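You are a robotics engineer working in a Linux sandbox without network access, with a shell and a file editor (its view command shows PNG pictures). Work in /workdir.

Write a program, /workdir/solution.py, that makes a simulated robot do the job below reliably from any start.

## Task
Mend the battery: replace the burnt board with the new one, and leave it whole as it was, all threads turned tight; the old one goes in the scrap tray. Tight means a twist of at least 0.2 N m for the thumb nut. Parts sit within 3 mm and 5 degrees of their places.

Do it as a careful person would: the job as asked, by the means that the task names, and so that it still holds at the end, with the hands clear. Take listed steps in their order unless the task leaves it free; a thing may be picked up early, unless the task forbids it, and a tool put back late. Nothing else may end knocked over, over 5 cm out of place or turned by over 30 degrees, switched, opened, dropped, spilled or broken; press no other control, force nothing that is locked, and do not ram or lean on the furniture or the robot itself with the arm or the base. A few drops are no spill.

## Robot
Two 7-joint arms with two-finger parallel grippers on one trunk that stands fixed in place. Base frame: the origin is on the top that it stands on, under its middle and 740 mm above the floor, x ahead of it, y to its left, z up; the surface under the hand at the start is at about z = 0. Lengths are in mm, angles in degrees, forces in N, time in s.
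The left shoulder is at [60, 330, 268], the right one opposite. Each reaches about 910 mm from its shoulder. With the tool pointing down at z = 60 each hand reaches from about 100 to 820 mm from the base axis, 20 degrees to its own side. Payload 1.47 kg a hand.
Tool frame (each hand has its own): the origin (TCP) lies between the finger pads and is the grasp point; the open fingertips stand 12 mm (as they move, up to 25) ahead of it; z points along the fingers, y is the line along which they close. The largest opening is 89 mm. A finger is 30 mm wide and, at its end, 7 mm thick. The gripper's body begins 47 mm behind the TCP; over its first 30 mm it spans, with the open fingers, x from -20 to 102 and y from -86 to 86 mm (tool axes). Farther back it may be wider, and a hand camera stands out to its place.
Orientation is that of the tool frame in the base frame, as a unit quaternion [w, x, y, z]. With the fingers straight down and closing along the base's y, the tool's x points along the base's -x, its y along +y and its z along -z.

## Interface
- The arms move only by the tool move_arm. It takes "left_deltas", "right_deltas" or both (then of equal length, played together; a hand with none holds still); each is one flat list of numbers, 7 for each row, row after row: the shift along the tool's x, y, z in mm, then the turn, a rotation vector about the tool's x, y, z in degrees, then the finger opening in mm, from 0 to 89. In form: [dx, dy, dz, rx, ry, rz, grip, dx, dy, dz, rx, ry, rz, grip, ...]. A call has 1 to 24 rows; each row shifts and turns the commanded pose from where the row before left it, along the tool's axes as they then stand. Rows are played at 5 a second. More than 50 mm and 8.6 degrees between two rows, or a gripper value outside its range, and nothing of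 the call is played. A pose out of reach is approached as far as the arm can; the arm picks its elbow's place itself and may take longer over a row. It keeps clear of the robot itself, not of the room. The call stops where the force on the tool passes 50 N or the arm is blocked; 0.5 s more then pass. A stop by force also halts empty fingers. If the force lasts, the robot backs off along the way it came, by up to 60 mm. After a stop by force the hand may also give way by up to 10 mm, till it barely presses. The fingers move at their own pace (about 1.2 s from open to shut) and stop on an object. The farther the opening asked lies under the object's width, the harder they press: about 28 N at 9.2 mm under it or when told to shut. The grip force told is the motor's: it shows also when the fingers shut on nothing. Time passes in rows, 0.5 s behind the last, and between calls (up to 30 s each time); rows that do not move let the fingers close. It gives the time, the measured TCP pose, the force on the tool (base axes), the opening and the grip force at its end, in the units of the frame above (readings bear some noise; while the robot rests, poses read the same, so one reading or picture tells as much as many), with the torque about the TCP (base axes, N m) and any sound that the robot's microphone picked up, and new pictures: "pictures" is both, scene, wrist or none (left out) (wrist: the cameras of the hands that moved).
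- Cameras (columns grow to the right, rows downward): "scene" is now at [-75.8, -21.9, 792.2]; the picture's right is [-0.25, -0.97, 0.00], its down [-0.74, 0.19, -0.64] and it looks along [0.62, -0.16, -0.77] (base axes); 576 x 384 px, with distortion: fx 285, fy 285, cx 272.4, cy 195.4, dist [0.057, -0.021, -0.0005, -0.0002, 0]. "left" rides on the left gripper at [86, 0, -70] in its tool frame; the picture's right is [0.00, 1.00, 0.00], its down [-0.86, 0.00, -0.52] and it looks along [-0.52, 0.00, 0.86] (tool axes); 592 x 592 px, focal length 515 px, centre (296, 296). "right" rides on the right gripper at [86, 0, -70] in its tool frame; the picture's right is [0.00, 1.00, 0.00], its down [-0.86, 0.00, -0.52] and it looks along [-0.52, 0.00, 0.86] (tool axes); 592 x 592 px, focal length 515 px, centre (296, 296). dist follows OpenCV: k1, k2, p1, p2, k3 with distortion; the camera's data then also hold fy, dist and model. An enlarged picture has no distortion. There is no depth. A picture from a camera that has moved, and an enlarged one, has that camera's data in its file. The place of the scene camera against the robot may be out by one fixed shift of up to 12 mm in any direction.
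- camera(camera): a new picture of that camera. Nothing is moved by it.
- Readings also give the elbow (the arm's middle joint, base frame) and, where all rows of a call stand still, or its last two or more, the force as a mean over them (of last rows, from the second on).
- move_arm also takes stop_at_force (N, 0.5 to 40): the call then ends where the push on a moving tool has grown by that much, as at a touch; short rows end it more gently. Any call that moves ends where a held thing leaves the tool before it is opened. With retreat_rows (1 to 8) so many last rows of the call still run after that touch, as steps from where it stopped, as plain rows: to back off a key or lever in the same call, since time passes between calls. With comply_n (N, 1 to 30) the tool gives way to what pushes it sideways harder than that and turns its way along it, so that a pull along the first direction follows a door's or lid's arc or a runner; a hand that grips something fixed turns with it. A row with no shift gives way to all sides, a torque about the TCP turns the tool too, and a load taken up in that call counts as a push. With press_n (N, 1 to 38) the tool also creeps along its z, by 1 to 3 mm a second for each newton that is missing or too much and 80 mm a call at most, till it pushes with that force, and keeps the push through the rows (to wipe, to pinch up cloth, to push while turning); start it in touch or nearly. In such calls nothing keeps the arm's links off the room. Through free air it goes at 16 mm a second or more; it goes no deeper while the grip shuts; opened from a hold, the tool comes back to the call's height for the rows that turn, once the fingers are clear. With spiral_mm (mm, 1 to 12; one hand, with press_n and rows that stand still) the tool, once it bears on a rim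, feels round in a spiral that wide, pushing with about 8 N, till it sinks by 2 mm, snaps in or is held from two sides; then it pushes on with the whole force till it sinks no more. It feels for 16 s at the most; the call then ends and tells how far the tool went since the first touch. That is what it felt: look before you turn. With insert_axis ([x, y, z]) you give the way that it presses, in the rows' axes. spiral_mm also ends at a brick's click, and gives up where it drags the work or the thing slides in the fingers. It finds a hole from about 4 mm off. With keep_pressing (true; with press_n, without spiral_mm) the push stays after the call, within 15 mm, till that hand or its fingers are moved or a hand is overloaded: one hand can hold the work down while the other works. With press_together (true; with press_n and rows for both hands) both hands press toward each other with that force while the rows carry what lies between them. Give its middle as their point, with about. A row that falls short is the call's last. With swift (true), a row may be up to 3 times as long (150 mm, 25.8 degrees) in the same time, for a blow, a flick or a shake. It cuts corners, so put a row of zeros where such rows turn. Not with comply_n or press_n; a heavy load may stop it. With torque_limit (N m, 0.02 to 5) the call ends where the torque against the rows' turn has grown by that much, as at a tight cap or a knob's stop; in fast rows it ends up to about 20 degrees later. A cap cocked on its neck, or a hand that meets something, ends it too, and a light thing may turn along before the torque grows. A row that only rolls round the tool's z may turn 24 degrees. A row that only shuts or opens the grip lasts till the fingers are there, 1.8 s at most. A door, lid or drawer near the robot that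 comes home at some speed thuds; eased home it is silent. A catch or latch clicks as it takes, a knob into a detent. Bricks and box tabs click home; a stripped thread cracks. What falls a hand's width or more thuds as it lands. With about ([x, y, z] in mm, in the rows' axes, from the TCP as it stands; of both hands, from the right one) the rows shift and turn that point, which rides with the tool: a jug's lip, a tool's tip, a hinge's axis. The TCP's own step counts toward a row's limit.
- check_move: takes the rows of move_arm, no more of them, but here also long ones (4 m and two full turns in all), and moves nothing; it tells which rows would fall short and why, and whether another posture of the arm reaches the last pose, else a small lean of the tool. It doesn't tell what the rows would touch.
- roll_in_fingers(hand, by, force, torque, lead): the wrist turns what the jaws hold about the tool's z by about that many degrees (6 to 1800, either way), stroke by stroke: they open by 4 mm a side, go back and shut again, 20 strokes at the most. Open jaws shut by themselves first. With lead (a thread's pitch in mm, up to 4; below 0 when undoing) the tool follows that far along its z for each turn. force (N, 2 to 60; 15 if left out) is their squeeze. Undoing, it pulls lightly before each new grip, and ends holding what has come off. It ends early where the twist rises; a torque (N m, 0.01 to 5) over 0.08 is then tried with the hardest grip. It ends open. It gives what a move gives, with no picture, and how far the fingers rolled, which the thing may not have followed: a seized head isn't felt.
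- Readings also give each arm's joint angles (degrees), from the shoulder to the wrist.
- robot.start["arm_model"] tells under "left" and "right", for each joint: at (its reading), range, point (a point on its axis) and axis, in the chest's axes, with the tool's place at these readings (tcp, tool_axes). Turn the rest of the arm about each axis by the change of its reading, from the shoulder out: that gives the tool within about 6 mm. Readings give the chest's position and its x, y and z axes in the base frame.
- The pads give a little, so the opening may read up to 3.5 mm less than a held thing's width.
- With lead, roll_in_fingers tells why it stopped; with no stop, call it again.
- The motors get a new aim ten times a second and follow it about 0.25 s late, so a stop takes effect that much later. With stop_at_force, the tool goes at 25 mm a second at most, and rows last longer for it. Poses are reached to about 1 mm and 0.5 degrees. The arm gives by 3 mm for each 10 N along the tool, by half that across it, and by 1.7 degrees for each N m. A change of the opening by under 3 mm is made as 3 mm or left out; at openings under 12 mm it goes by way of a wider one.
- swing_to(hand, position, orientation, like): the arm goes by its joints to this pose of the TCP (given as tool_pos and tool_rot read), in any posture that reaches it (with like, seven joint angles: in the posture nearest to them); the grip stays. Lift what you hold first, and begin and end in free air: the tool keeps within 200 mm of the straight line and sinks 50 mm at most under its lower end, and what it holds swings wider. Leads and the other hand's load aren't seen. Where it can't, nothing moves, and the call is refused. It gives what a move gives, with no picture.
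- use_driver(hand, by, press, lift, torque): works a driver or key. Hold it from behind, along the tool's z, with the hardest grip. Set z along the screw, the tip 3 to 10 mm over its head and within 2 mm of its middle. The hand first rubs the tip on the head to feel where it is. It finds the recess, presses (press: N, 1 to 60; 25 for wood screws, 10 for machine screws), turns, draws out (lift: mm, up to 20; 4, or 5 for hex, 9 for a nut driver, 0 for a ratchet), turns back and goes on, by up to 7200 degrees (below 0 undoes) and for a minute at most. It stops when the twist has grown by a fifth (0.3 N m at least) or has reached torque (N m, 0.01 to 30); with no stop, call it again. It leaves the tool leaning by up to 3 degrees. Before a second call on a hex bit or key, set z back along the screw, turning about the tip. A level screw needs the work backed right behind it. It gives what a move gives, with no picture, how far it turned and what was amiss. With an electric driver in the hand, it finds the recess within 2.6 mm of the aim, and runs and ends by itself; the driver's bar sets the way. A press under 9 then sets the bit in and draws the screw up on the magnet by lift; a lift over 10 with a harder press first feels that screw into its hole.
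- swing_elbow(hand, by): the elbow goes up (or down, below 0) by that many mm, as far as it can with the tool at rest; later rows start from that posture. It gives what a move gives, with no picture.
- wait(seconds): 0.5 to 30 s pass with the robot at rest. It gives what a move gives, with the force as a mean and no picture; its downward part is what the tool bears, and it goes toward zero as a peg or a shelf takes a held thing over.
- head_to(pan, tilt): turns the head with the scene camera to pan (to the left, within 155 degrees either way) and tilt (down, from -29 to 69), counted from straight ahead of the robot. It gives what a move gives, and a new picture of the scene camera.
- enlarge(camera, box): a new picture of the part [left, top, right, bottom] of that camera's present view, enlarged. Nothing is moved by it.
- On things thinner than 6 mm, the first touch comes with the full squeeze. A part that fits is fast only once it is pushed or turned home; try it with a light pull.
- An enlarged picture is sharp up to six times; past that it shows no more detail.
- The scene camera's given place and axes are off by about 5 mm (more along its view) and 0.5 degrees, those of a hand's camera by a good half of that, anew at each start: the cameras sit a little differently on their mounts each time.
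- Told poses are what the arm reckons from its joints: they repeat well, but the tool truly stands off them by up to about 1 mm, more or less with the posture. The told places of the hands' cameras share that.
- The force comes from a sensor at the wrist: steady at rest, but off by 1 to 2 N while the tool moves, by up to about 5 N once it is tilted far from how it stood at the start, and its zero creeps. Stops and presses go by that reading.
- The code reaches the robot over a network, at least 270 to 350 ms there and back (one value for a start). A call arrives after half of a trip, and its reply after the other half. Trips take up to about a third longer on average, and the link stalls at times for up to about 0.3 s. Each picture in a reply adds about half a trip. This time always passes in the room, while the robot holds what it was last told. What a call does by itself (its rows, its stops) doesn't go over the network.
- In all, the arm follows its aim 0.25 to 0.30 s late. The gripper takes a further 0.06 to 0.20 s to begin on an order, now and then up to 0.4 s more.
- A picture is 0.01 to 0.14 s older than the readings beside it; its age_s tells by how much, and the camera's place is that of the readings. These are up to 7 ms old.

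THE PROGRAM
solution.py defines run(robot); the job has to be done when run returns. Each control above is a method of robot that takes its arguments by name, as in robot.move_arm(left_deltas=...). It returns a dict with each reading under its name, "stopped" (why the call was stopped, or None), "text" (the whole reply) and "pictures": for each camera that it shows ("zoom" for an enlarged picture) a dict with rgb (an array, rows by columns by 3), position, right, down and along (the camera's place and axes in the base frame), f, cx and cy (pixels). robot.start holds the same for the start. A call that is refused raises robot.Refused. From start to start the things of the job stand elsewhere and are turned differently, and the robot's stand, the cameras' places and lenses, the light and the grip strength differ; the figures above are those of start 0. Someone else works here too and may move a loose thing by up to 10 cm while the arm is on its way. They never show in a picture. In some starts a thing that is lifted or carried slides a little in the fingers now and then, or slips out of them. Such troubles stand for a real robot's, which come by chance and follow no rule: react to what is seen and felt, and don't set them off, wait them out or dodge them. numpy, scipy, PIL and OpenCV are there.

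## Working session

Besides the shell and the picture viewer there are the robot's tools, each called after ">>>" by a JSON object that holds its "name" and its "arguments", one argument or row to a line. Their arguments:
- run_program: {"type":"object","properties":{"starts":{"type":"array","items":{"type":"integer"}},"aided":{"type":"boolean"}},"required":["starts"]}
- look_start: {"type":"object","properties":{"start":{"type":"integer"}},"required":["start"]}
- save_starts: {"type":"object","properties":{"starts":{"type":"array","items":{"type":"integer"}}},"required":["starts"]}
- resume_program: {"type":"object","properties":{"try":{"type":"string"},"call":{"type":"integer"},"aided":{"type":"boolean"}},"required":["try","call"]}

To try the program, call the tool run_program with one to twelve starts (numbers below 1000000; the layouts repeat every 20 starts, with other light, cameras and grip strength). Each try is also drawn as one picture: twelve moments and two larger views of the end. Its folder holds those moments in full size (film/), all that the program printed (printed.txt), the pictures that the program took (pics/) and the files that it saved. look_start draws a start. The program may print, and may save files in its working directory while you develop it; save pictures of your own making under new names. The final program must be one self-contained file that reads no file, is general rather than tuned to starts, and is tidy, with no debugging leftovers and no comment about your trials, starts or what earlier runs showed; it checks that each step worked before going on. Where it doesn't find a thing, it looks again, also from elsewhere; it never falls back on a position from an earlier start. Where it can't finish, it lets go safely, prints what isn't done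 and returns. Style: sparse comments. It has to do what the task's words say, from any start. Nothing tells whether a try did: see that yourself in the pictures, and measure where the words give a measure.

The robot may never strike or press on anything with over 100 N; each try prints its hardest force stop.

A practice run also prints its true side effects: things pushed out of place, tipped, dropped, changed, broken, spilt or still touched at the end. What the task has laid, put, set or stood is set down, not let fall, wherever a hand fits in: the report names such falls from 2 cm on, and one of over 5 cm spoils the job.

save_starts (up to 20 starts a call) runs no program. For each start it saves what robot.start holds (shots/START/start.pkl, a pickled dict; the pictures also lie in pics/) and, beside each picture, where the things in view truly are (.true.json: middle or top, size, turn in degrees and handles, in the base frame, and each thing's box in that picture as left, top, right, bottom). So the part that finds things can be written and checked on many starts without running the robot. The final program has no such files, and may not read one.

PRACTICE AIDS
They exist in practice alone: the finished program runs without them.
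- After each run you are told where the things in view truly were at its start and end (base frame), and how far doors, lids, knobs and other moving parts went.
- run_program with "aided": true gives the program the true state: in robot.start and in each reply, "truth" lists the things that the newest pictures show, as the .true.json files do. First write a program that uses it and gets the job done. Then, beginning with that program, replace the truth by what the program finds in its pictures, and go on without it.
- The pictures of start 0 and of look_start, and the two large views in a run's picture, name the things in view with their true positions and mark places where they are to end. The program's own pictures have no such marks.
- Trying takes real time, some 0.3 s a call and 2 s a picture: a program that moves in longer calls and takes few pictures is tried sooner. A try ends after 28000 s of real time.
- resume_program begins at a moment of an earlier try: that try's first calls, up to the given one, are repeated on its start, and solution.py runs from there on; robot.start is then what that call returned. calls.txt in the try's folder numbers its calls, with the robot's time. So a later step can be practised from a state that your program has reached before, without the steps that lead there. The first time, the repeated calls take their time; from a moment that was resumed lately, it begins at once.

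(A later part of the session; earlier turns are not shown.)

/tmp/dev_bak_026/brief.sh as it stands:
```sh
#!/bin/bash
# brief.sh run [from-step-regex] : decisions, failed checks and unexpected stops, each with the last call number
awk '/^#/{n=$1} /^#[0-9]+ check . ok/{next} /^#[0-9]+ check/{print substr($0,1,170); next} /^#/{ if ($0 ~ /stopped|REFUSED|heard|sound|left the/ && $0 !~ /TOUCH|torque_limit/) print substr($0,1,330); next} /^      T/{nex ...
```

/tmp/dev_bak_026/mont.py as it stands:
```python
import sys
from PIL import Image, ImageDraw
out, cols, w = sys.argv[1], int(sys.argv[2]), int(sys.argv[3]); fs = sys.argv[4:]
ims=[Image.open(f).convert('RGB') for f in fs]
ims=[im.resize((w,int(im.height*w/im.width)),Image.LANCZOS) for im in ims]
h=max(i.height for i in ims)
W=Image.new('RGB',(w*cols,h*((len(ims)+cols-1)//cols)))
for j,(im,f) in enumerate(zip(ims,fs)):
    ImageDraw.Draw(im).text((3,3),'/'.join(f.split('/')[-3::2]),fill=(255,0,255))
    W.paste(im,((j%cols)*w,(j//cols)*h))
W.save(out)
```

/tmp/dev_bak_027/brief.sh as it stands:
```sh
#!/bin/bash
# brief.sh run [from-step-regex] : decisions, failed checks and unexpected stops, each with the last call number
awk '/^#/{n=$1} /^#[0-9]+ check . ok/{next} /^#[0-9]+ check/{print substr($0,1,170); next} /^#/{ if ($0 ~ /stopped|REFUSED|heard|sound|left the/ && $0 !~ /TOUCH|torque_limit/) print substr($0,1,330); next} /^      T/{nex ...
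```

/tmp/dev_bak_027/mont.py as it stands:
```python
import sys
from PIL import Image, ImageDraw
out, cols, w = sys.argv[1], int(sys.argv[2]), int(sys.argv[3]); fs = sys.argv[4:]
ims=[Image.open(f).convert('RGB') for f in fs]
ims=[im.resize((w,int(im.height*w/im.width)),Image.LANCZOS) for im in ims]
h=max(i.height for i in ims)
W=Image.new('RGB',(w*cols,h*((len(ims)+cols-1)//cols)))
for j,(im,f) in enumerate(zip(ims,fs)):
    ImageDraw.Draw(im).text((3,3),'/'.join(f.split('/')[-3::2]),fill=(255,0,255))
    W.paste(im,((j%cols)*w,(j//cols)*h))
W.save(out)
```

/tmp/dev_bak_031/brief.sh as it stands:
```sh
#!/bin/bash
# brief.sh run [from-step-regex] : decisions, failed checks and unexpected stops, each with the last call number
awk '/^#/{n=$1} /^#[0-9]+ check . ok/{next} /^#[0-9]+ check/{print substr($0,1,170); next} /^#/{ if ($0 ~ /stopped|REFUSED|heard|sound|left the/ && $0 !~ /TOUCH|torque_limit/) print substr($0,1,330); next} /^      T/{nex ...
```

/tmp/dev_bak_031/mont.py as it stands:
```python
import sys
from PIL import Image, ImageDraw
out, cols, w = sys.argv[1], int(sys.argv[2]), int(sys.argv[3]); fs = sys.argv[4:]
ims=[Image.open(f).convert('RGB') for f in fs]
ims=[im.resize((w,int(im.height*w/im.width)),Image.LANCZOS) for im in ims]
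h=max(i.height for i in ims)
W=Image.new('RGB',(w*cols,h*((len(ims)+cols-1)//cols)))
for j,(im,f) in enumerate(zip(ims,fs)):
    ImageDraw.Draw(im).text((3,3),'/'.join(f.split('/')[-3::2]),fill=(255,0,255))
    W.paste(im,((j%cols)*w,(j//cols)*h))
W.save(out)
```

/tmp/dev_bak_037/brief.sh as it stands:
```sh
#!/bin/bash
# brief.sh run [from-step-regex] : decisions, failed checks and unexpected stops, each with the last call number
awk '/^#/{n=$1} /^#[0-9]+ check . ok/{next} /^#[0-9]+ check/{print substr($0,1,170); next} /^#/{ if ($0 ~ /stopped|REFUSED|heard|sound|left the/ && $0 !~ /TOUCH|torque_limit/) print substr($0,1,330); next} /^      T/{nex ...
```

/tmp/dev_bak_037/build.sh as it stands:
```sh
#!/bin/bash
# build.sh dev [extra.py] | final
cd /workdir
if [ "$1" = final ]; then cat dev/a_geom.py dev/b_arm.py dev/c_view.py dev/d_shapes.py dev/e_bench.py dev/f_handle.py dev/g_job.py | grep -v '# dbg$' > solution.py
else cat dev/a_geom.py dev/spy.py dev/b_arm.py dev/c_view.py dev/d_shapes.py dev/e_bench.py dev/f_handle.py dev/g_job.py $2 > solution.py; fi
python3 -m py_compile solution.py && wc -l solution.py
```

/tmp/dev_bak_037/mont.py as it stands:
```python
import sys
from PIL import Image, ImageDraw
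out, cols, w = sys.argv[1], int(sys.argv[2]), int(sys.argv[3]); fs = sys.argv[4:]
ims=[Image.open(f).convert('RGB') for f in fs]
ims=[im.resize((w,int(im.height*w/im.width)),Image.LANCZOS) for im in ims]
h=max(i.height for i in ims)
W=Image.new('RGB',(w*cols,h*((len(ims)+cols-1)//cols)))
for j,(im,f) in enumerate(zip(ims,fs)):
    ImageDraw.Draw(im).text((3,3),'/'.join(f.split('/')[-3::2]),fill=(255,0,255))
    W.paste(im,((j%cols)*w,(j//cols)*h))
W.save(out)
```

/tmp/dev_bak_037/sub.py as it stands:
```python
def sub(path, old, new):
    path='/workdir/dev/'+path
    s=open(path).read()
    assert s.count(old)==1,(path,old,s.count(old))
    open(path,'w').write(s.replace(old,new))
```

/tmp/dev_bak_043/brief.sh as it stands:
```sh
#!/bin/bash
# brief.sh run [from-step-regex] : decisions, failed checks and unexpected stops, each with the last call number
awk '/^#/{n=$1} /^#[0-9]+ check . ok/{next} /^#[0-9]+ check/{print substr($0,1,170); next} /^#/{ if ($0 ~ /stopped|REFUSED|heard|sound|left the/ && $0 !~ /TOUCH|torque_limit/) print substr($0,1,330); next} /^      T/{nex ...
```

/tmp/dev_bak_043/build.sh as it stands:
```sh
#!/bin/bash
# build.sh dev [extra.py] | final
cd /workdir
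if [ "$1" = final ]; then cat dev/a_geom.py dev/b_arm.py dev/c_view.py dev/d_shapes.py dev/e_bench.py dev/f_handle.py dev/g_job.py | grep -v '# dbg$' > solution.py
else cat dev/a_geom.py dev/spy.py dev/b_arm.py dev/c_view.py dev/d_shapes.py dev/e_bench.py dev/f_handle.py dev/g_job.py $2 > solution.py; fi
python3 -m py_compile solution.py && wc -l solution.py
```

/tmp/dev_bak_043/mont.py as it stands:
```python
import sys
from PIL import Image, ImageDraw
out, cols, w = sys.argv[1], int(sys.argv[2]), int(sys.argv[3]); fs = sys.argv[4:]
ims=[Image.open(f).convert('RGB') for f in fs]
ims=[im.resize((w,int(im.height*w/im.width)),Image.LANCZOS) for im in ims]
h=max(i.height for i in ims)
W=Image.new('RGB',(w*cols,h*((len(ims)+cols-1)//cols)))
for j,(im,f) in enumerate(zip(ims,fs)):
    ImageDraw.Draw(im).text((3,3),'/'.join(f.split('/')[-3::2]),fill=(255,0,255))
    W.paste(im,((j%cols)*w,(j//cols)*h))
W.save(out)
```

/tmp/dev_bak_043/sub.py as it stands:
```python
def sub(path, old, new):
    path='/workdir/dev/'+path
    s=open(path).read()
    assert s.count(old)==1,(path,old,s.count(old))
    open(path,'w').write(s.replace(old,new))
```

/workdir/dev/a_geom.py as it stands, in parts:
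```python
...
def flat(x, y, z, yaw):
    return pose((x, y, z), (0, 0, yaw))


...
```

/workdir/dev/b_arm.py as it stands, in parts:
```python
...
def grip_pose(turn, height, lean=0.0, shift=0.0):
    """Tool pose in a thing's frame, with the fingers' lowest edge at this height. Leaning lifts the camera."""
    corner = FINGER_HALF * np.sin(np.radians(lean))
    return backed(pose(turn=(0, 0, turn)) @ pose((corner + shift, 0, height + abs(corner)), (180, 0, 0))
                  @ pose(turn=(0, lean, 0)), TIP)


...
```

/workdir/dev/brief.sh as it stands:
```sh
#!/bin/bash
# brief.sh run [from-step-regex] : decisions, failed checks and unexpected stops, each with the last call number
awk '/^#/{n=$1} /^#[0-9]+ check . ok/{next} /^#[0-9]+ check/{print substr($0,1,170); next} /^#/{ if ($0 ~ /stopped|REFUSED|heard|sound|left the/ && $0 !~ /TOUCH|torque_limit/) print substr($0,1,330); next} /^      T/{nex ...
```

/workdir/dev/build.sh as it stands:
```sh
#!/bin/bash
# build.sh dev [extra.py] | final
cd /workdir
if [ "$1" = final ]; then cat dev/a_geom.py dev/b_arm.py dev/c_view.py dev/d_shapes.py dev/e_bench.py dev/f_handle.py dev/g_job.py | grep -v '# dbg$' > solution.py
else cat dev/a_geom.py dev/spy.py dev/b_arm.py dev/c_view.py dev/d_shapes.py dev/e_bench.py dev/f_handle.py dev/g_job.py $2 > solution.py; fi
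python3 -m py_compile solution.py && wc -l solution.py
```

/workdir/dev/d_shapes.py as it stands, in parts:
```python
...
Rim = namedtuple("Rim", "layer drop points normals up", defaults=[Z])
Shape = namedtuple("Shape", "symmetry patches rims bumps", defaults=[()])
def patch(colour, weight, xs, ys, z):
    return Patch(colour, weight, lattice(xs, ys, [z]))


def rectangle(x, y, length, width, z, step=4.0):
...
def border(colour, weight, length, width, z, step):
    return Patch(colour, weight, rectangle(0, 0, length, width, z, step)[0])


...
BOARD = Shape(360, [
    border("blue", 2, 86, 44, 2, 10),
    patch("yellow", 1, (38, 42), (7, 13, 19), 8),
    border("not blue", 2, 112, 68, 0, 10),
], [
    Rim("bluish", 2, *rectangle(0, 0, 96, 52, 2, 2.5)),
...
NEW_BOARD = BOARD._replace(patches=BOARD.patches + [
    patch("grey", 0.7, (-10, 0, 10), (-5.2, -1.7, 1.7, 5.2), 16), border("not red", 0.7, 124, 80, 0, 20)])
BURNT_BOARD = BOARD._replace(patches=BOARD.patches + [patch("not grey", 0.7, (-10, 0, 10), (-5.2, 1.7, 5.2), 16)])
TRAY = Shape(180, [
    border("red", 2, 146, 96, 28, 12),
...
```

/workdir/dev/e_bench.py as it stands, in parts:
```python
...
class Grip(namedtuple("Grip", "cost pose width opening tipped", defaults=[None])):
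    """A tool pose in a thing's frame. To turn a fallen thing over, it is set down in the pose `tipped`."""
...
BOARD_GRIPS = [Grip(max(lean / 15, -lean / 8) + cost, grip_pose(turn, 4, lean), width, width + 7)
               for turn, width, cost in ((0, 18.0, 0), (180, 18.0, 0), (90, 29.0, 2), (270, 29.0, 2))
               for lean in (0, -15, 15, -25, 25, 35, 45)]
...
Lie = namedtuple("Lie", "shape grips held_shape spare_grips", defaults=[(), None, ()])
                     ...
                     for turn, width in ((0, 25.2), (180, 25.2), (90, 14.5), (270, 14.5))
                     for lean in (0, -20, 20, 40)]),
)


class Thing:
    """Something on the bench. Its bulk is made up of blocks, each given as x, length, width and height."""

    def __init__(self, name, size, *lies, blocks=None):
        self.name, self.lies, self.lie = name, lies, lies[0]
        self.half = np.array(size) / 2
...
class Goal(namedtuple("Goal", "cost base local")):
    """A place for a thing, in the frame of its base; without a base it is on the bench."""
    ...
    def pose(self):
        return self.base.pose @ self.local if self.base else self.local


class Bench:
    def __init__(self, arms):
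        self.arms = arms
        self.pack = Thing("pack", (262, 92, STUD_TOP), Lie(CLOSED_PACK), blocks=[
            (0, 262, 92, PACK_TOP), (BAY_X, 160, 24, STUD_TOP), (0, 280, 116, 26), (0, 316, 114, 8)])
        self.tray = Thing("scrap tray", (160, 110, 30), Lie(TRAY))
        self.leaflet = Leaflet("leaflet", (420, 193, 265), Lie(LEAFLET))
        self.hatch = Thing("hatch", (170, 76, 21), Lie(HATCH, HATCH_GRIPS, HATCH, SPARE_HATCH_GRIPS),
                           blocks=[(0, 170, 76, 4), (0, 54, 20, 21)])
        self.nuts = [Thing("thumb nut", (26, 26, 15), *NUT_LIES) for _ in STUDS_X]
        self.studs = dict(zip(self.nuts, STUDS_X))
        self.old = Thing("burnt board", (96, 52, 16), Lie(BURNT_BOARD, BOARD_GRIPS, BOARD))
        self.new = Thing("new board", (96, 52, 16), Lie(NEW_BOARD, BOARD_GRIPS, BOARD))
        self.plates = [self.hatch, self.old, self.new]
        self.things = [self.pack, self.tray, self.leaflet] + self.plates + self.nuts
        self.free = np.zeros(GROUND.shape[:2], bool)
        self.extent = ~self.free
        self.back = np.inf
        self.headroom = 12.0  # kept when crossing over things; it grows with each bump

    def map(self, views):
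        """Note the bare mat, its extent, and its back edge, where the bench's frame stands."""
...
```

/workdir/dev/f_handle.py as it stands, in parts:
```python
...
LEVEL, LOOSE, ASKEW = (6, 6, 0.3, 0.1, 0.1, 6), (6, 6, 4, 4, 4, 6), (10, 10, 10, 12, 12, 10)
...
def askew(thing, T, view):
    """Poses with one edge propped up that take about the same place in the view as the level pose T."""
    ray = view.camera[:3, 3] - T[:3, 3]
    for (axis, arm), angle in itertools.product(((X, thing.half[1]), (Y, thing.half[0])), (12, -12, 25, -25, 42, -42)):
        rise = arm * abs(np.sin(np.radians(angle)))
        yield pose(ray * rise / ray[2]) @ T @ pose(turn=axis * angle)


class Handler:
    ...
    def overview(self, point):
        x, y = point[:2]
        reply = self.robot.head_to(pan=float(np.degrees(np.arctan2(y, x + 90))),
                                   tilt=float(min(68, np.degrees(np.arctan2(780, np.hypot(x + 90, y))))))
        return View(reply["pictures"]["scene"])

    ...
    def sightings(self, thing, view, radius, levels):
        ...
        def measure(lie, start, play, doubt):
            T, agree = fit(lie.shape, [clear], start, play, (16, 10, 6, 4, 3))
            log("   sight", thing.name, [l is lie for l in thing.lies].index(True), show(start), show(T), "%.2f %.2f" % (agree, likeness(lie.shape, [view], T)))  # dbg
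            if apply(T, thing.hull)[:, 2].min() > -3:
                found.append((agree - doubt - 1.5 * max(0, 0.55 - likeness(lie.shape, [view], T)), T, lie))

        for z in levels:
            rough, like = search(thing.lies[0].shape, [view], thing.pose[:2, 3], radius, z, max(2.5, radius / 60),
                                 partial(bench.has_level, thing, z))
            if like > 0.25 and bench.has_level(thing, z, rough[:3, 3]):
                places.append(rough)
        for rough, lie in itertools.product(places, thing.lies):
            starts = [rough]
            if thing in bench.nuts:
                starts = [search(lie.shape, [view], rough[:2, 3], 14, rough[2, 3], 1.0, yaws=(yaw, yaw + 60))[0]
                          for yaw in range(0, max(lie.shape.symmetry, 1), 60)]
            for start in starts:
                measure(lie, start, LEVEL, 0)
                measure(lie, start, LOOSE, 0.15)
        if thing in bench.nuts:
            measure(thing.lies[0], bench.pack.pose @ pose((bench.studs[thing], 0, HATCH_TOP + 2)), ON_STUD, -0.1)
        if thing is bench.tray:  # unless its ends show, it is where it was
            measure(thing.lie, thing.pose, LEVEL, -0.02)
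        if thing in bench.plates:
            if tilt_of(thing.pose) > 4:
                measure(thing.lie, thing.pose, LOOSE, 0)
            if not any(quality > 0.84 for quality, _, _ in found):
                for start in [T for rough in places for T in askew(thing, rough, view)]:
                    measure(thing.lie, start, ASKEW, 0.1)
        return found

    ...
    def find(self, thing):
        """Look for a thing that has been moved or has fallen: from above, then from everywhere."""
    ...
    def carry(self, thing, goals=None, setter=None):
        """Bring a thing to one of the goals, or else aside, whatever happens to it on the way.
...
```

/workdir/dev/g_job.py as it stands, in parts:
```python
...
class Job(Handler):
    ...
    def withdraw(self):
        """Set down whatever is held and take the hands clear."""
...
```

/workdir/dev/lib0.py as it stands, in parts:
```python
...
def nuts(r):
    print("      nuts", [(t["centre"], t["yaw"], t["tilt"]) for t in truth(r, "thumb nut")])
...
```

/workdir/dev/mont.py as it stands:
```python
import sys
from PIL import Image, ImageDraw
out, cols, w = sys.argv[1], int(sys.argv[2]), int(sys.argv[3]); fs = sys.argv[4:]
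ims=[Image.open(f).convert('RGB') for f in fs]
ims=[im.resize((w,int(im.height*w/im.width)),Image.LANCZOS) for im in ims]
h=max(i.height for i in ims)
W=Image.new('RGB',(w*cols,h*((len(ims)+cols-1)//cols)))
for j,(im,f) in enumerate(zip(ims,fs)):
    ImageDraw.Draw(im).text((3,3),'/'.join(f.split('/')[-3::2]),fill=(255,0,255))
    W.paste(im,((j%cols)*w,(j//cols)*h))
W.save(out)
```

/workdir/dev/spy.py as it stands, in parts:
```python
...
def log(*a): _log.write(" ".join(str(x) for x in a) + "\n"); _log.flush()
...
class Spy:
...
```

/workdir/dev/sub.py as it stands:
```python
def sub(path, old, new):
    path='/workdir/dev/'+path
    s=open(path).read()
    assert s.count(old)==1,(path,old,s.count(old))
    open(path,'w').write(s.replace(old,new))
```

```bash
cd /workdir/runs/047_start347/pics; ls *.png | sed -n 20,60p | tr '\n' ' '; cd /workdir; python3 dev/mont.py tmp/a.png 3 480 runs/047_start347/pics/{229,245,248,261,275}_right.png $(ls runs/047_start347/pics/3*_left.png | head -1)
```

```text
163_left.png 167_left.png 180_left.png 190_left.png 198_left.png 213_left.png 221_left.png 229_right.png 245_right.png 248_right.png 251_right.png 255_right.png 258_right.png 261_right.png 275_right.png 278_right.png 281_right.png 285_right.png 288_right.png 291_right.png 299_left.png 312_left.png 317_left.png 322_left.png 326_left.png 331_left.png 336_left.png 349_left.png 353_left.png 358_left.png 362_left.png 367_left.png 371_left.png 375_left.png 389_left.png 392_left.png 395_left.png 398_left.png 401_left.png 409_right.png 422_right.png 
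```

View /workdir/tmp/a.png

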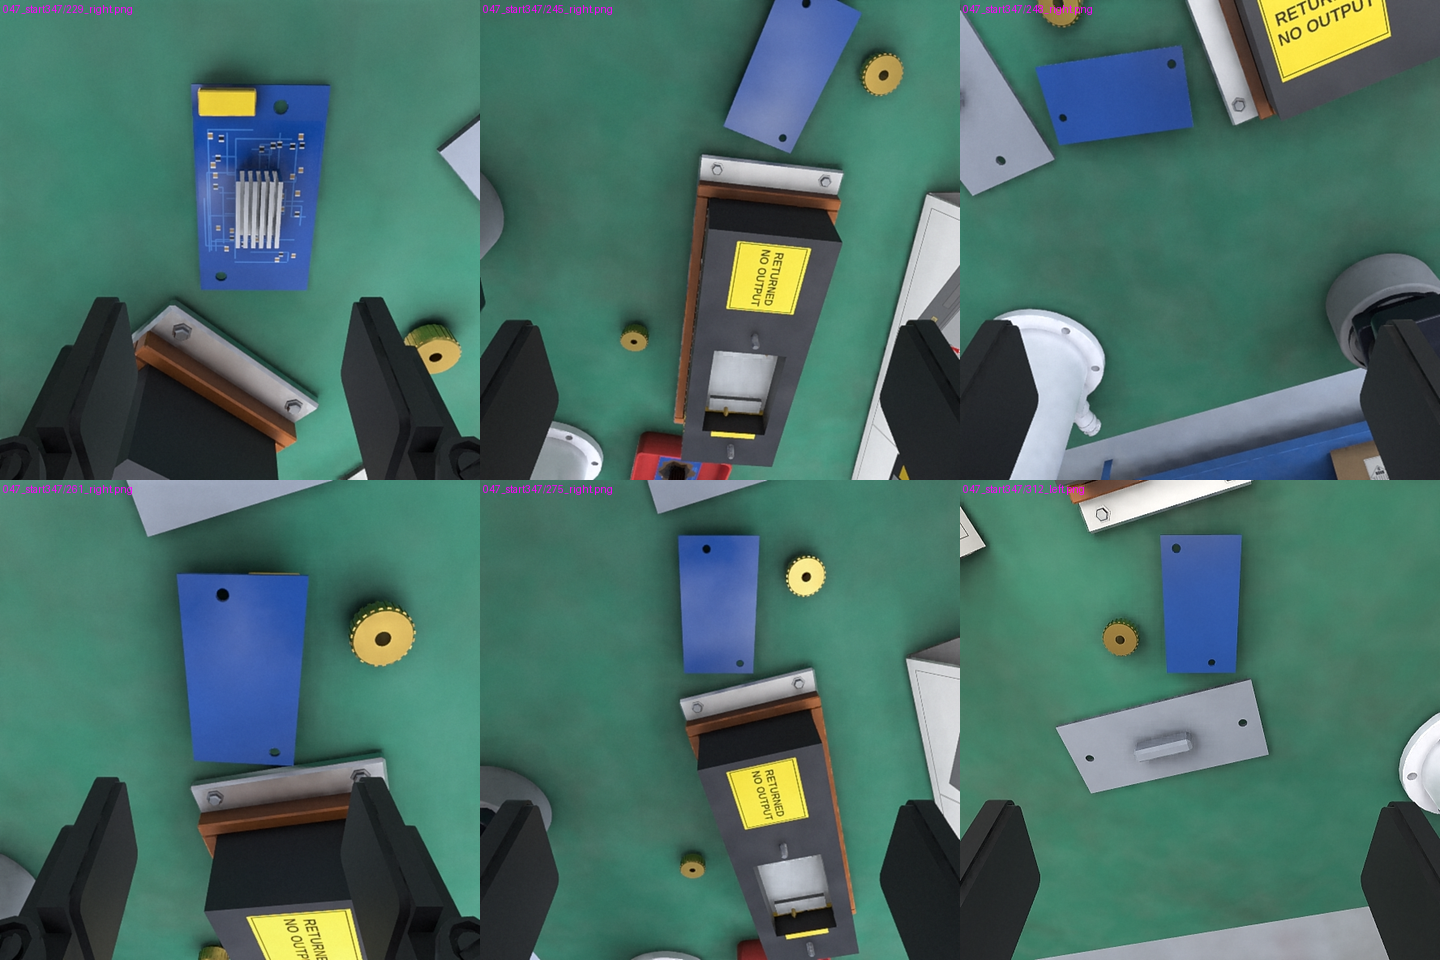

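```bash
cd /workdir/dev; cp -r . /tmp/dev_bak_047; cat > ed_tmp.py <<'EOF'
from sub import sub
sub("d_shapes.py", """TRAY = Shape(180, [""", """UPTURNED_BOARD = Shape(180, [
    border("blue", 1, 86, 44, 16, 10),
    patch("blue", 3, (-10, 0, 10), (-5, 0, 5), 16),
    border("not blue", 1, 112, 68, 16, 10),
], [
    Rim("bluish", 2, *rectangle(0, 0, 96, 52, 16, 2.5)),
])
TRAY = Shape(180, [""")
sub("e_bench.py", """                     for lean in (0, -20, 20, 40)]),
)
""", """                     for lean in (0, -20, 20, 40)]),
)
ON_END = pose(-48 * X, 114 * Y) @ pose((-48, 0, -15))  # an upturned board, tipped over its far end
BOARD_ON_ITS_BACK = Lie(
    UPTURNED_BOARD,
    [Grip(0, grip_pose(turn, 3, 57, -33), 52.0, 62.0, ON_END @ grip_pose(0, 3, 57, -33)) for turn in (0, 180)],
    spare_grips=[Grip(abs(lean) / 20, grip_pose(turn, 6, lean), 52.0, 62.0)
                 for turn in (0, 180) for lean in (0, -20, 20, 40)])
""")
sub("e_bench.py", """Lie(BURNT_BOARD, BOARD_GRIPS, BOARD))""", """Lie(BURNT_BOARD, BOARD_GRIPS, BOARD), BOARD_ON_ITS_BACK)""")
sub("e_bench.py", """Lie(NEW_BOARD, BOARD_GRIPS, BOARD))""", """Lie(NEW_BOARD, BOARD_GRIPS, BOARD), BOARD_ON_ITS_BACK)""")
sub("f_handle.py", """                for start in [T for rough in places for T in askew(thing, rough, view)]:
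                    measure(thing.lie, start, ASKEW, 0.1)""", """                for rough, lie in itertools.product(places, thing.lies):
                    for start in askew(thing, rough, view):
                        measure(lie, start, ASKEW, 0.1)""")
EOF
python3 ed_tmp.py; rm ed_tmp.py
cat > x_flip.py <<'EOF'


def run(robot):
    robot = Spy(robot); job = Job(robot); b = job.bench
    for arm in job.arms: arm.opening = arm.gap
    job.active = job.arms[1]
    b.pack.pose = flat(259.9, -91.0, 0, -90)
    b.tray.pose = flat(214, -356, 0, -96); b.leaflet.pose = flat(509, -139, 0, -82)
    b.old.pose = flat(215, -356, 4, -96); b.hatch.pose = flat(319, 240, 0, 0)
    b.nuts[0].pose = flat(319, 140, 0, 0); b.nuts[1].pose = flat(160, -120, 0, 0)
    b.new.pose = flat(215, 91, 120, 96)
    for t in b.things: t.fitters = job.arms
    b.map([job.overview((380, 0)), job.overview((380, 150))])
    try:
        job.find(b.new)
        job.carry(b.new, [Goal(0, b.pack, job.seat)])
    except Exception:
        log(traceback.format_exc())
    job.withdraw()
EOF
cd ..; dev/build.sh dev dev/x_flip.py
```

```text
1806 solution.py
```

>>> {"name": "resume_program", "arguments": {
  "try": "047_start347",
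  "call": 202,
  "aided": true
}}

```text
start 347: the program ran to its end; ended at 1610 s after 694 calls; force stops 0; side effects: none; picture: runs/048_start347/film.png
truly, at the start (base frame, mm): new board middle [197.0, 135.0, 8.0], turned 133.0 degrees; service hatch middle [260.0, -120.0, 79.0], turned -90.0 degrees; thumb nut middle [260.0, -50.0, 79.0], turned -90.0 degrees; thumb nut middle [260.0, -190.0, 79.0], turned -90.0 degrees; scrap top [214.0, -356.0, 4.0], turned -96.0 degrees; leaflet middle [509.0, -139.0, 133.0], turned -82.0 degrees; scrap tray middle [214.0, -356.0, 15.0], turned -96.0 degrees; scooter pack middle [260.0, -90.0, 44.0], turned -90.0 degrees
truly, at the end (base frame, mm): new board middle [264.0, -123.0, 66.0], turned -90.0 degrees; service hatch middle [319.0, 240.0, 11.0], turned 0.0 degrees; thumb nut middle [160.0, -120.0, 8.0], turned 68.0 degrees; thumb nut middle [319.0, 140.0, 8.0], turned -107.0 degrees; burnt board middle [215.0, -356.0, 12.0], turned -96.0 degrees; scrap top [214.0, -356.0, 4.0], turned -96.0 degrees; scooter pack middle [259.0, -91.0, 44.0], turned -90.0 degrees; leaflet middle [509.0, -139.0, 133.0], turned -82.0 degrees; scrap tray middle [214.0, -356.0, 15.0], turned -96.0 degrees
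```

```bash
cd /workdir; grep -v "^   sight\|check . ok" runs/048_start347/log.txt | cut -c1-220 | sed 's/q\[[^]]*\]//' | head -120
```

```text
#1 head_ R {'pan': 0.0, 'tilt': 58.9283419391537} t430 n0 g p[215.2,91.4,188.7] yaw96.6 tilt0.2  F[0.1,-0.1,-0.3] Mz0.01 gap5.9/0 
#2 head_ R {'pan': 17.700427788667195, 'tilt': 57.686339714287506} t432 n0 g p[215.2,91.4,188.7] yaw96.6 tilt0.2  F[-0.1,0.1,-0.3] Mz0.01 gap5.9/0 
#3 move_ R  t433 n2 g5.9 p[215.9,91.3,229.1] yaw96.6 tilt0.2  F[0.2,-0.1,-0.6] Mz0.00 gap5.9/0 
#5 move_ R  t435 n2 g89.0 p[215.5,90.9,240.0] yaw96.6 tilt0.1  F[0.0,-0.2,-0.2] Mz0.01 gap60.7/0 
#6 move_ R {'pictures': 'wrist'} t436 n1 g89.0 p[215.5,90.9,240.0] yaw96.6 tilt0.1  F[-0.1,-0.3,0.1] Mz0.01 gap88.9/0 
   seen new board 0.95 (256.0 132.0 0.7|74.3 0.1) 1
   way new board left 9.2 grip -180/57 (120.0 160.0 0.0|30.0 0.0) rolls 121 -51 stretch 211 191 z 113
#8 move_ R  t448 n24 g89.0 p[219.7,-521.6,578.6] yaw-23.2 tilt0.2  F[0.0,0.2,-0.2] Mz0.00 gap88.9/0 
#10 move_ L  t454 n24 g60.0 p[282.7,227.3,150.0] yaw-105.8 tilt57.3  F[1.0,0.7,-1.1] Mz-0.03 gap60.1/0 
#11 move_ L  t456 n4 g60.0 p[282.6,227.0,67.7] yaw-105.6 tilt57.2  F[0.9,0.4,-1.0] Mz-0.03 gap60.1/0 
#12 move_ L {'pictures': 'wrist'} t457 n1 g60.0 p[282.5,227.0,67.8] yaw-105.8 tilt57.1  F[1.0,0.5,-1.0] Mz-0.04 gap60.1/0 
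   seen new board 0.90 (257.3 136.4 4.5|-105.5 0.4) 1
   way new board left 9.2 grip -180/57 (120.0 160.0 0.0|30.0 0.0) rolls 121 -51 stretch 209 191 z 113
#14 move_ L  t461 n2 g62.0 p[275.7,204.5,53.5] yaw-106.2 tilt56.8  F[0.9,0.6,-0.9] Mz-0.02 gap62.7/0 
#15 move_ L  t462 n2 g62.0 p[276.6,205.1,53.5] yaw-105.1 tilt56.6  F[0.8,0.6,-1.0] Mz-0.02 gap62.7/0 
#16 move_ L  t463 n2 g62.0 p[275.7,204.5,53.6] yaw-106.2 tilt56.8  F[1.0,0.6,-1.1] Mz-0.04 gap62.7/0 
#17 move_ L  t465 n2 g62.0 p[276.8,205.0,52.5] yaw-106.2 tilt56.8  F[1.0,0.5,-1.0] Mz-0.03 gap62.7/0 
#18 move_ L {'stop_at_force': 8} t468 n10 g62.0 p[268.3,175.7,33.0] yaw-105.9 tilt56.5  F[0.7,0.4,-1.0] Mz-0.02 gap62.7/0 
#19 move_ L  t469 n1 g40.0 p[268.2,175.7,33.1] yaw-105.9 tilt56.5  F[0.8,0.7,-0.9] Mz-0.03 gap51.9/28 
      T (newboa,[256,133,8],75,180)
#20 move_ L {'stop_at_force': 12} t471 n5 g40.0 p[268.2,176.0,52.6] yaw-105.9 tilt56.5  F[1.0,0.6,-1.5] Mz-0.04 gap51.9/28 
      T (newboa,[256,134,28],75,180)
#21 move_ L  t472 n2 g40.0 p[268.6,175.9,88.3] yaw-105.9 tilt56.5  F[1.1,0.6,-1.4] Mz-0.04 gap51.9/28 
      T (newboa,[257,134,63],75,180)
#22 swing L {'by': 300} t475 n0 g p[268.2,175.7,87.8] yaw-105.8 tilt56.6  F[0.8,0.6,-1.4] Mz-0.02 gap51.9/28 left hand out of reach, approached as far as the arm can: row 1
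      T (newboa,[257,133,63],75,180)
#24 move_ L  t481 n24 g40.0 p[171.9,189.8,113.1] yaw29.9 tilt57.2  F[0.6,0.3,-2.1] Mz0.04 gap51.9/28 
      T (newboa,[136,170,83],28,66)
#25 move_ L  t482 n1 g40.0 p[172.0,190.0,113.2] yaw29.7 tilt57.2  F[0.4,0.3,-2.1] Mz0.05 gap51.9/28 
      T (newboa,[136,170,84],28,66)
#26 move_ L {'pictures': 'wrist'} t483 n1 g40.0 p[172.0,190.0,113.2] yaw29.7 tilt57.2  F[0.4,0.3,-2.1] Mz0.05 gap51.9/28 
      T (newboa,[136,170,83],28,66)
#27 move_ L  t485 n3 g40.0 p[120.8,161.2,90.2] yaw29.7 tilt57.2  F[0.4,0.4,-2.0] Mz0.06 gap51.9/28 
      T (newboa,[85,141,60],28,66)
#28 move_ L  t486 n2 g40.0 p[121.5,159.7,91.4] yaw30.4 tilt56.6  F[0.5,0.3,-2.1] Mz0.05 gap51.9/28 
      T (newboa,[86,140,61],28,67)
#29 move_ L  t487 n2 g40.0 p[120.0,160.3,90.1] yaw29.7 tilt57.2  F[0.5,0.3,-2.0] Mz0.05 gap51.9/28 
      T (newboa,[84,140,60],29,66)
#30 move_ L  t489 n2 g40.0 p[121.1,160.8,91.0] yaw29.7 tilt57.2  F[0.4,0.4,-2.0] Mz0.05 gap51.9/28 
      T (newboa,[86,141,61],29,66)
#31 move_ L {'stop_at_force': 4} t492 n12 g40.0 p[121.2,160.8,77.1] yaw29.7 tilt57.3  F[0.2,0.2,-1.1] Mz0.06 gap51.9/28 stopped in row 11 (left hand): TOUCH
      T (newboa,[86,141,47],29,66)
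   put new board [0. 0. 0.] height 1.49
#32 move_ L  t493 n1 g62.0 p[121.2,160.8,77.1] yaw30.3 tilt57.2  F[0.3,0.4,-1.7] Mz0.06 gap62.5/0 
      T (newboa,[104,155,8],24,0)
#33 move_ L  t495 n3 g62.0 p[171.8,190.2,115.3] yaw30.3 tilt57.1  F[0.1,0.5,-1.9] Mz0.09 gap62.5/0 
#34 move_ L  t496 n2 g62.0 p[172.2,190.2,155.3] yaw30.5 tilt57.1  F[0.1,0.4,-1.8] Mz0.07 gap62.5/0 
#36 move_ L  t500 n11 g89.0 p[120.9,160.4,240.4] yaw-11.9 tilt0.2  F[-0.5,0.5,-0.3] Mz0.00 gap88.9/0 
#37 move_ L {'pictures': 'wrist'} t501 n1 g89.0 p[121.0,160.4,240.2] yaw-11.8 tilt0.3  F[-0.5,0.4,-0.2] Mz0.00 gap88.9/0 
   seen new board 0.98 (106.3 154.5 1.0|23.6 0.1) 0
   way new board right 3.2 grip 180/15 (259.9 -121.0 50.0|-90.0 0.0) rolls -124 -53 stretch 447 175 z 149
#38 swing L {'by': 300} t503 n0 g p[120.9,160.3,240.1] yaw-11.8 tilt0.4  F[-0.4,0.5,-0.1] Mz0.00 gap88.9/0 left hand out of reach, approached as far as the arm can: row 1
#40 move_ L  t508 n20 g89.0 p[221.3,522.1,577.6] yaw108.6 tilt0.3  F[-0.7,0.4,0.1] Mz-0.01 gap88.9/0 
#42 move_ R  t514 n24 g60.0 p[263.9,-53.6,283.7] yaw146.4 tilt10.2  F[0.1,-0.2,-0.2] Mz0.00 gap60.1/0 
      T (scrapt,[214,-356,15],-96,0)
#43 move_ R  t517 n11 g60.0 p[127.1,161.8,98.0] yaw-156.3 tilt14.9  F[0.1,-0.5,-0.1] Mz-0.01 gap60.1/0 
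#44 move_ R {'pictures': 'wrist'} t518 n1 g60.0 p[127.3,161.6,98.1] yaw-156.4 tilt14.8  F[0.1,-0.2,0.0] Mz-0.01 gap60.1/0 
   seen new board 0.85 (103.6 153.8 4.6|23.9 0.4) 0
   way new board right 3.2 grip 180/15 (259.9 -121.0 50.0|-90.0 0.0) rolls -125 -53 stretch 445 175 z 149
#46 move_ R  t520 n2 g25.0 p[116.1,156.3,69.1] yaw-156.2 tilt14.8  F[-0.1,-0.1,0.1] Mz0.00 gap24.9/0 
#47 move_ R  t522 n2 g25.0 p[114.8,158.7,70.5] yaw-155.7 tilt15.3  F[-0.1,-0.3,0.1] Mz-0.01 gap24.9/0 
#48 move_ R  t523 n2 g25.0 p[115.1,158.3,71.7] yaw-156.3 tilt14.8  F[-0.3,-0.5,-0.1] Mz-0.02 gap24.9/0 
#49 move_ R  t524 n2 g25.0 p[113.7,158.2,70.6] yaw-156.3 tilt14.8  F[-0.2,-0.3,-0.1] Mz-0.01 gap24.9/0 
#50 move_ R {'stop_at_force': 8} t527 n9 g25.0 p[105.9,154.5,35.6] yaw-155.7 tilt15.3  F[0.0,-0.4,0.0] Mz-0.01 gap24.9/0 
#51 move_ R  t528 n1 g6.0 p[106.0,154.6,35.8] yaw-155.7 tilt15.3  F[-0.1,-0.3,0.6] Mz0.01 gap18.0/28 
      T (newboa,[104,154,8],24,0)
#52 move_ R {'stop_at_force': 12} t530 n5 g6.0 p[105.7,155.2,56.0] yaw-155.7 tilt15.3  F[-0.1,-0.1,-0.4] Mz0.00 gap18.0/28 
      T (newboa,[104,154,28],24,0)
#53 move_ R  t532 n2 g6.0 p[105.9,155.2,91.5] yaw-155.7 tilt15.1  F[-0.1,-0.3,-0.5] Mz-0.01 gap18.0/28 
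      T (newboa,[104,155,63],24,0)
#55 move_ R  t537 n20 g6.0 p[261.6,-142.3,148.6] yaw90.1 tilt14.5  F[0.0,-0.1,-0.3] Mz0.01 gap18.0/28 
      T (newboa,[262,-141,121],-90,1)
#56 move_ R {'pictures': 'wrist'} t538 n1 g6.0 p[261.6,-142.6,149.2] yaw90.0 tilt15.0  F[-0.1,-0.2,-0.4] Mz0.01 gap18.0/28 
      T (newboa,[262,-141,121],-90,0)
   in hand new board [-1.03  0.32  0.62] [-0.06  0.41  0.04] 1.00 1 (261.5 -141.2 118.3|-90.0 0.6)
   pack (258.5 -91.0 0.0|-90.3 0.0) 0.67
#57 move_ R  t540 n3 g6.0 p[260.4,-123.0,110.7] yaw89.7 tilt15.4  F[-0.1,-0.2,-0.5] Mz0.00 gap18.0/28 
      T (newboa,[261,-122,83],-90,0)
#58 move_ R  t541 n2 g6.0 p[258.4,-122.6,111.1] yaw89.5 tilt15.2  F[0.0,-0.1,-0.3] Mz0.01 gap18.0/28 
      T (newboa,[258,-121,83],-90,0)
#59 move_ R {'stop_at_force': 4} t545 n22 g6.0 p[259.1,-122.2,92.7] yaw89.7 tilt15.3  F[2.2,0.8,0.6] Mz0.09 gap18.0/27 stopped in row 16 (right hand): TOUCH
      T (newboa,[259,-121,65],-90,0)
   put new board [0. 0. 0.] height 11.78
#60 move_ R  t546 n2 g6.0 p[260.3,-124.5,110.5] yaw89.7 tilt15.3  F[0.0,-0.3,-0.5] Mz0.00 gap18.0/27 
      T (newboa,[260,-123,83],-90,0) (scooter,[260,-90,44],-90,0)
#61 move_ R {'pictures': 'wrist'} t548 n1 g6.0 p[260.4,-124.4,110.6] yaw89.7 tilt15.3  F[-0.2,0.1,-0.4] Mz-0.01 gap18.0/28 
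   in hand new board [ 0.17  0.18 -0.17] [-0.11 -0.35 -0.06] 0.96 1 (260.1 -122.7 79.5|-90.4 0.5)
#62 move_ R  t549 n2 g6.0 p[260.0,-123.1,110.5] yaw89.6 tilt14.7  F[0.0,-0.1,-0.3] Mz0.00 gap18.0/28 
      T (newboa,[260,-122,83],-90,1)
#63 move_ R  t550 n2 g6.0 p[259.9,-123.3,111.3] yaw89.6 tilt15.1  F[-0.1,-0.2,-0.2] Mz0.00 gap18.0/28 
#64 move_ R  t552 n2 g6.0 p[258.7,-122.5,111.1] yaw90.0 tilt15.2  F[0.0,-0.3,-0.4] Mz0.00 gap18.0/28 
      T (newboa,[258,-121,83],-90,1)
#65 move_ R {'stop_at_force': 4} t556 n22 g6.0 p[259.2,-121.9,91.2] yaw89.9 tilt15.3  F[2.9,0.7,-1.4] Mz0.02 gap18.0/28 stopped in row 17 (right hand): TOUCH
      T (newboa,[259,-120,63],-90,0)
   put new board [0. 0. 0.] height 10.11
#66 move_ R  t557 n2 g6.0 p[260.1,-123.3,111.1] yaw89.9 tilt14.7  F[-0.1,-0.1,-0.5] Mz0.00 gap18.0/28 
      T (newboa,[260,-122,83],-90,0)
#67 move_ R {'pictures': 'wrist'} t558 n1 g6.0 p[260.1,-123.2,111.0] yaw89.9 tilt14.7  F[-0.1,-0.2,-0.5] Mz0.00 gap18.0/28 
   in hand new board [-0.38 -0.28  0.26] [ 0.02 -0.01 -0.01] 0.96 1 (259.9 -122.1 80.2|-90.1 0.4)
#68 move_ R  t560 n2 g6.0 p[260.4,-124.5,110.9] yaw89.9 tilt14.7  F[-0.1,0.0,-0.3] Mz0.00 gap18.0/28 
      T (newboa,[260,-123,83],-90,0)
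#69 move_ R  t561 n2 g6.0 p[258.1,-123.9,110.9] yaw89.4 tilt15.2  F[-0.1,-0.2,-0.4] Mz0.00 gap18.0/28 
      T (newboa,[258,-123,83],-90,0)
#70 move_ R  t562 n2 g6.0 p[259.4,-123.8,110.7] yaw89.9 tilt15.2  F[-0.2,-0.2,-0.7] Mz0.00 gap18.0/28 
      T (newboa,[259,-122,83],-90,0)
#71 move_ R  t564 n2 g6.0 p[257.9,-123.2,111.4] yaw89.9 tilt15.2  F[-0.1,-0.2,-0.4] Mz0.01 gap18.0/28 
      T (newboa,[258,-122,84],-90,0)
#72 move_ R {'stop_at_force': 4} t568 n22 g6.0 p[258.5,-123.7,94.0] yaw89.9 tilt15.2  F[-0.1,-0.2,0.6] Mz0.00 gap18.0/28 stopped in row 15 (right hand): TOUCH
      T (newboa,[258,-122,66],-90,0)
   put new board [1.4 0.  0. ] height 13.17
#73 move_ R  t569 n2 g6.0 p[260.3,-125.6,110.8] yaw89.8 tilt14.8  F[0.0,0.0,-0.3] Mz0.00 gap18.0/28 
      T (newboa,[260,-124,83],-90,0)
#74 move_ R {'pictures': 'wrist'} t570 n1 g6.0 p[260.1,-125.5,110.7] yaw89.8 tilt14.8  F[0.2,0.1,-0.5] Mz0.02 gap18.0/28 
   in hand new board [ 0.36 -0.16 -0.03] [0.2  0.01 0.04] 0.94 1 (260.1 -124.0 79.8|-90.3 0.3)
#75 move_ R  t572 n2 g6.0 p[259.3,-122.4,110.8] yaw89.9 tilt14.8  F[-0.1,-0.1,-0.5] Mz0.00 gap18.0/28 
      T (newboa,[259,-121,83],-90,0)
#76 move_ R  t573 n2 g6.0 p[258.9,-121.2,110.4] yaw89.8 tilt15.3  F[0.0,-0.1,-0.5] Mz0.02 gap18.0/27 
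      T (newboa,[259,-120,83],-90,0)
#77 move_ R  t574 n2 g6.0 p[258.4,-121.3,111.4] yaw89.3 tilt14.8  F[0.1,-0.3,-0.4] Mz0.01 gap18.0/28 
      T (newboa,[259,-120,84],-91,0)
```

```bash
cd /workdir
grep -n "calibrated\|   pack (" runs/047_start347/log.txt | head -20; tail -5 runs/048_start347/log.txt | cut -c1-200; diff <(cat /tmp/dev_bak_047/{d_shapes,e_bench,f_handle,g_job}.py) <(cat dev/{d_shapes,e_bench,f_handle,g_job}.py)
```

```text
29:   calibrated right (259.9 -91.1 0.0|-89.9 0.1) 0.95 [-0.39  0.07  4.33] [ 0.23  0.31 -0.15]
47:   calibrated left (260.9 -90.6 0.0|-90.1 0.1) 0.94 [-1.04 -1.2   4.79] [-0.06  0.22 -0.19]
54:   pack (260.8 -90.0 -0.0|-90.1 0.0) 0.98
156:   pack (260.8 -90.2 0.2|-90.2 0.0) 0.95
    raise Trouble(f"the {thing.name} doesn't stay in the fingers or doesn't go to its place")
<run_path>.Trouble: the new board doesn't stay in the fingers or doesn't go to its place

#693 move_ R  t1608 n1 g89.0 p[261.0,-122.3,239.7] yaw88.4 tilt0.3 q[35,-37,9,147,6,70,-48] F[0.0,-0.3,-0.2] Mz-0.01 gap88.9/0 
#694 move_ R  t1610 n2 g89.0 p[261.5,-122.2,250.0] yaw88.4 tilt0.3 q[34,-37,8,145,5,71,-48] F[0.1,-0.2,-0.3] Mz-0.01 gap88.9/0 
91a92,98
> UPTURNED_BOARD = Shape(180, [
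>     border("blue", 1, 86, 44, 16, 10),
>     patch("blue", 3, (-10, 0, 10), (-5, 0, 5), 16),
>     border("not blue", 1, 112, 68, 16, 10),
> ], [
>     Rim("bluish", 2, *rectangle(0, 0, 96, 52, 16, 2.5)),
> ])
285a293,298
> ON_END = pose(-48 * X, 114 * Y) @ pose((-48, 0, -15))  # an upturned board, tipped over its far end
> BOARD_ON_ITS_BACK = Lie(
>     UPTURNED_BOARD,
>     [Grip(0, grip_pose(turn, 3, 57, -33), 52.0, 62.0, ON_END @ grip_pose(0, 3, 57, -33)) for turn in (0, 180)],
>     spare_grips=[Grip(abs(lean) / 20, grip_pose(turn, 6, lean), 52.0, 62.0)
>                  for turn in (0, 180) for lean in (0, -20, 20, 40)])
354,355c367,368
<         self.old = Thing("burnt board", (96, 52, 16), Lie(BURNT_BOARD, BOARD_GRIPS, BOARD))
<         self.new = Thing("new board", (96, 52, 16), Lie(NEW_BOARD, BOARD_GRIPS, BOARD))
---
>         self.old = Thing("burnt board", (96, 52, 16), Lie(BURNT_BOARD, BOARD_GRIPS, BOARD), BOARD_ON_ITS_BACK)
>         self.new = Thing("new board", (96, 52, 16), Lie(NEW_BOARD, BOARD_GRIPS, BOARD), BOARD_ON_ITS_BACK)
661,662c674,676
<                 for start in [T for rough in places for T in askew(thing, rough, view)]:
<                     measure(thing.lie, start, ASKEW, 0.1)
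---
>                 for rough, lie in itertools.product(places, thing.lies):
>                     for start in askew(thing, rough, view):
>                         measure(lie, start, ASKEW, 0.1)
```

```bash
cd /workdir/dev; cat > ed_tmp.py <<'EOF'
from sub import sub
sub("x_flip.py", """    b.tray.pose =""", """    job.arms[0].mount = pose((-1.04, -1.2, 4.79), (-0.06, 0.22, -0.19)); job.arms[1].mount = pose((-0.39, 0.07, 4.33), (0.23, 0.31, -0.15))
    job.pack_by_arm = {job.arms[0]: flat(260.8, -90.2, 0, -90.2), job.arms[1]: b.pack.pose}
    b.tray.pose =""")
EOF
python3 ed_tmp.py; rm ed_tmp.py; cd ..; dev/build.sh dev dev/x_flip.py
```

```text
1808 solution.py
```

>>> {"name": "resume_program", "arguments": {
  "try": "047_start347",
  "call": 202,
  "aided": true
}}

```text
start 347: the program ran to its end; ended at 551 s after 63 calls; force stops 0; side effects: none; picture: runs/049_start347/film.png
truly, at the start (base frame, mm): new board middle [197.0, 135.0, 8.0], turned 133.0 degrees; service hatch middle [260.0, -120.0, 79.0], turned -90.0 degrees; thumb nut middle [260.0, -50.0, 79.0], turned -90.0 degrees; thumb nut middle [260.0, -190.0, 79.0], turned -90.0 degrees; scrap top [214.0, -356.0, 4.0], turned -96.0 degrees; leaflet middle [509.0, -139.0, 133.0], turned -82.0 degrees; scrap tray middle [214.0, -356.0, 15.0], turned -96.0 degrees; scooter pack middle [260.0, -90.0, 44.0], turned -90.0 degrees
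truly, at the end (base frame, mm): new board middle [260.0, -119.0, 58.0], turned -90.0 degrees; service hatch middle [319.0, 240.0, 11.0], turned 0.0 degrees; thumb nut middle [160.0, -120.0, 8.0], turned 68.0 degrees; thumb nut middle [319.0, 140.0, 8.0], turned -107.0 degrees; burnt board middle [215.0, -356.0, 12.0], turned -96.0 degrees; scrap top [214.0, -356.0, 4.0], turned -96.0 degrees; scooter pack middle [260.0, -89.0, 44.0], turned -90.0 degrees; leaflet middle [509.0, -139.0, 133.0], turned -82.0 degrees; scrap tray middle [214.0, -356.0, 15.0], turned -96.0 degrees
```

```bash
cd /workdir; dev/brief.sh 049_start347/ | cut -c1-200 | head -60
```

```text
#6 seen new board 1.00 (256.6 132.5 0.5|74.8 0.0) 1
#6 way new board left 9.6 grip -180/57 (100.0 160.0 0.0|0.0 0.0) rolls 121 -43 stretch 210 248 z 113
#12 seen new board 0.90 (257.0 133.3 0.8|-105.4 0.3) 1
#12 way new board left 9.6 grip -180/57 (100.0 160.0 0.0|0.0 0.0) rolls 121 -43 stretch 210 248 z 113
#29 put new board [0. 0. 0.] height -0.21
#35 seen new board 1.00 (90.7 159.9 0.2|0.7 0.0) 0
#35 way new board right 3.4 grip 180/15 (260.7 -120.2 50.0|-90.2 0.0) rolls -101 -53 stretch 424 176 z 149
#42 seen new board 0.99 (89.1 159.8 0.1|0.8 0.0) 0
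#42 way new board right 3.4 grip 180/15 (259.9 -121.0 50.0|-90.0 0.0) rolls -101 -53 stretch 424 175 z 149
#54 in hand new board [-1.54 -0.56 0.57] [-0.06 0.42 0.2 ] 0.99 1 (260.8 -141.3 117.0|-89.7 0.5)
#54 pack (260.5 -91.0 0.3|-90.0 0.0) 1.00
#57 put new board [0. 0. 0.] height 0.63
#61 seen new board 0.87 (260.2 -119.9 50.4|-90.1 0.0) 0
#61 pack (260.4 -90.1 0.3|-90.0 0.0) 0.91
```

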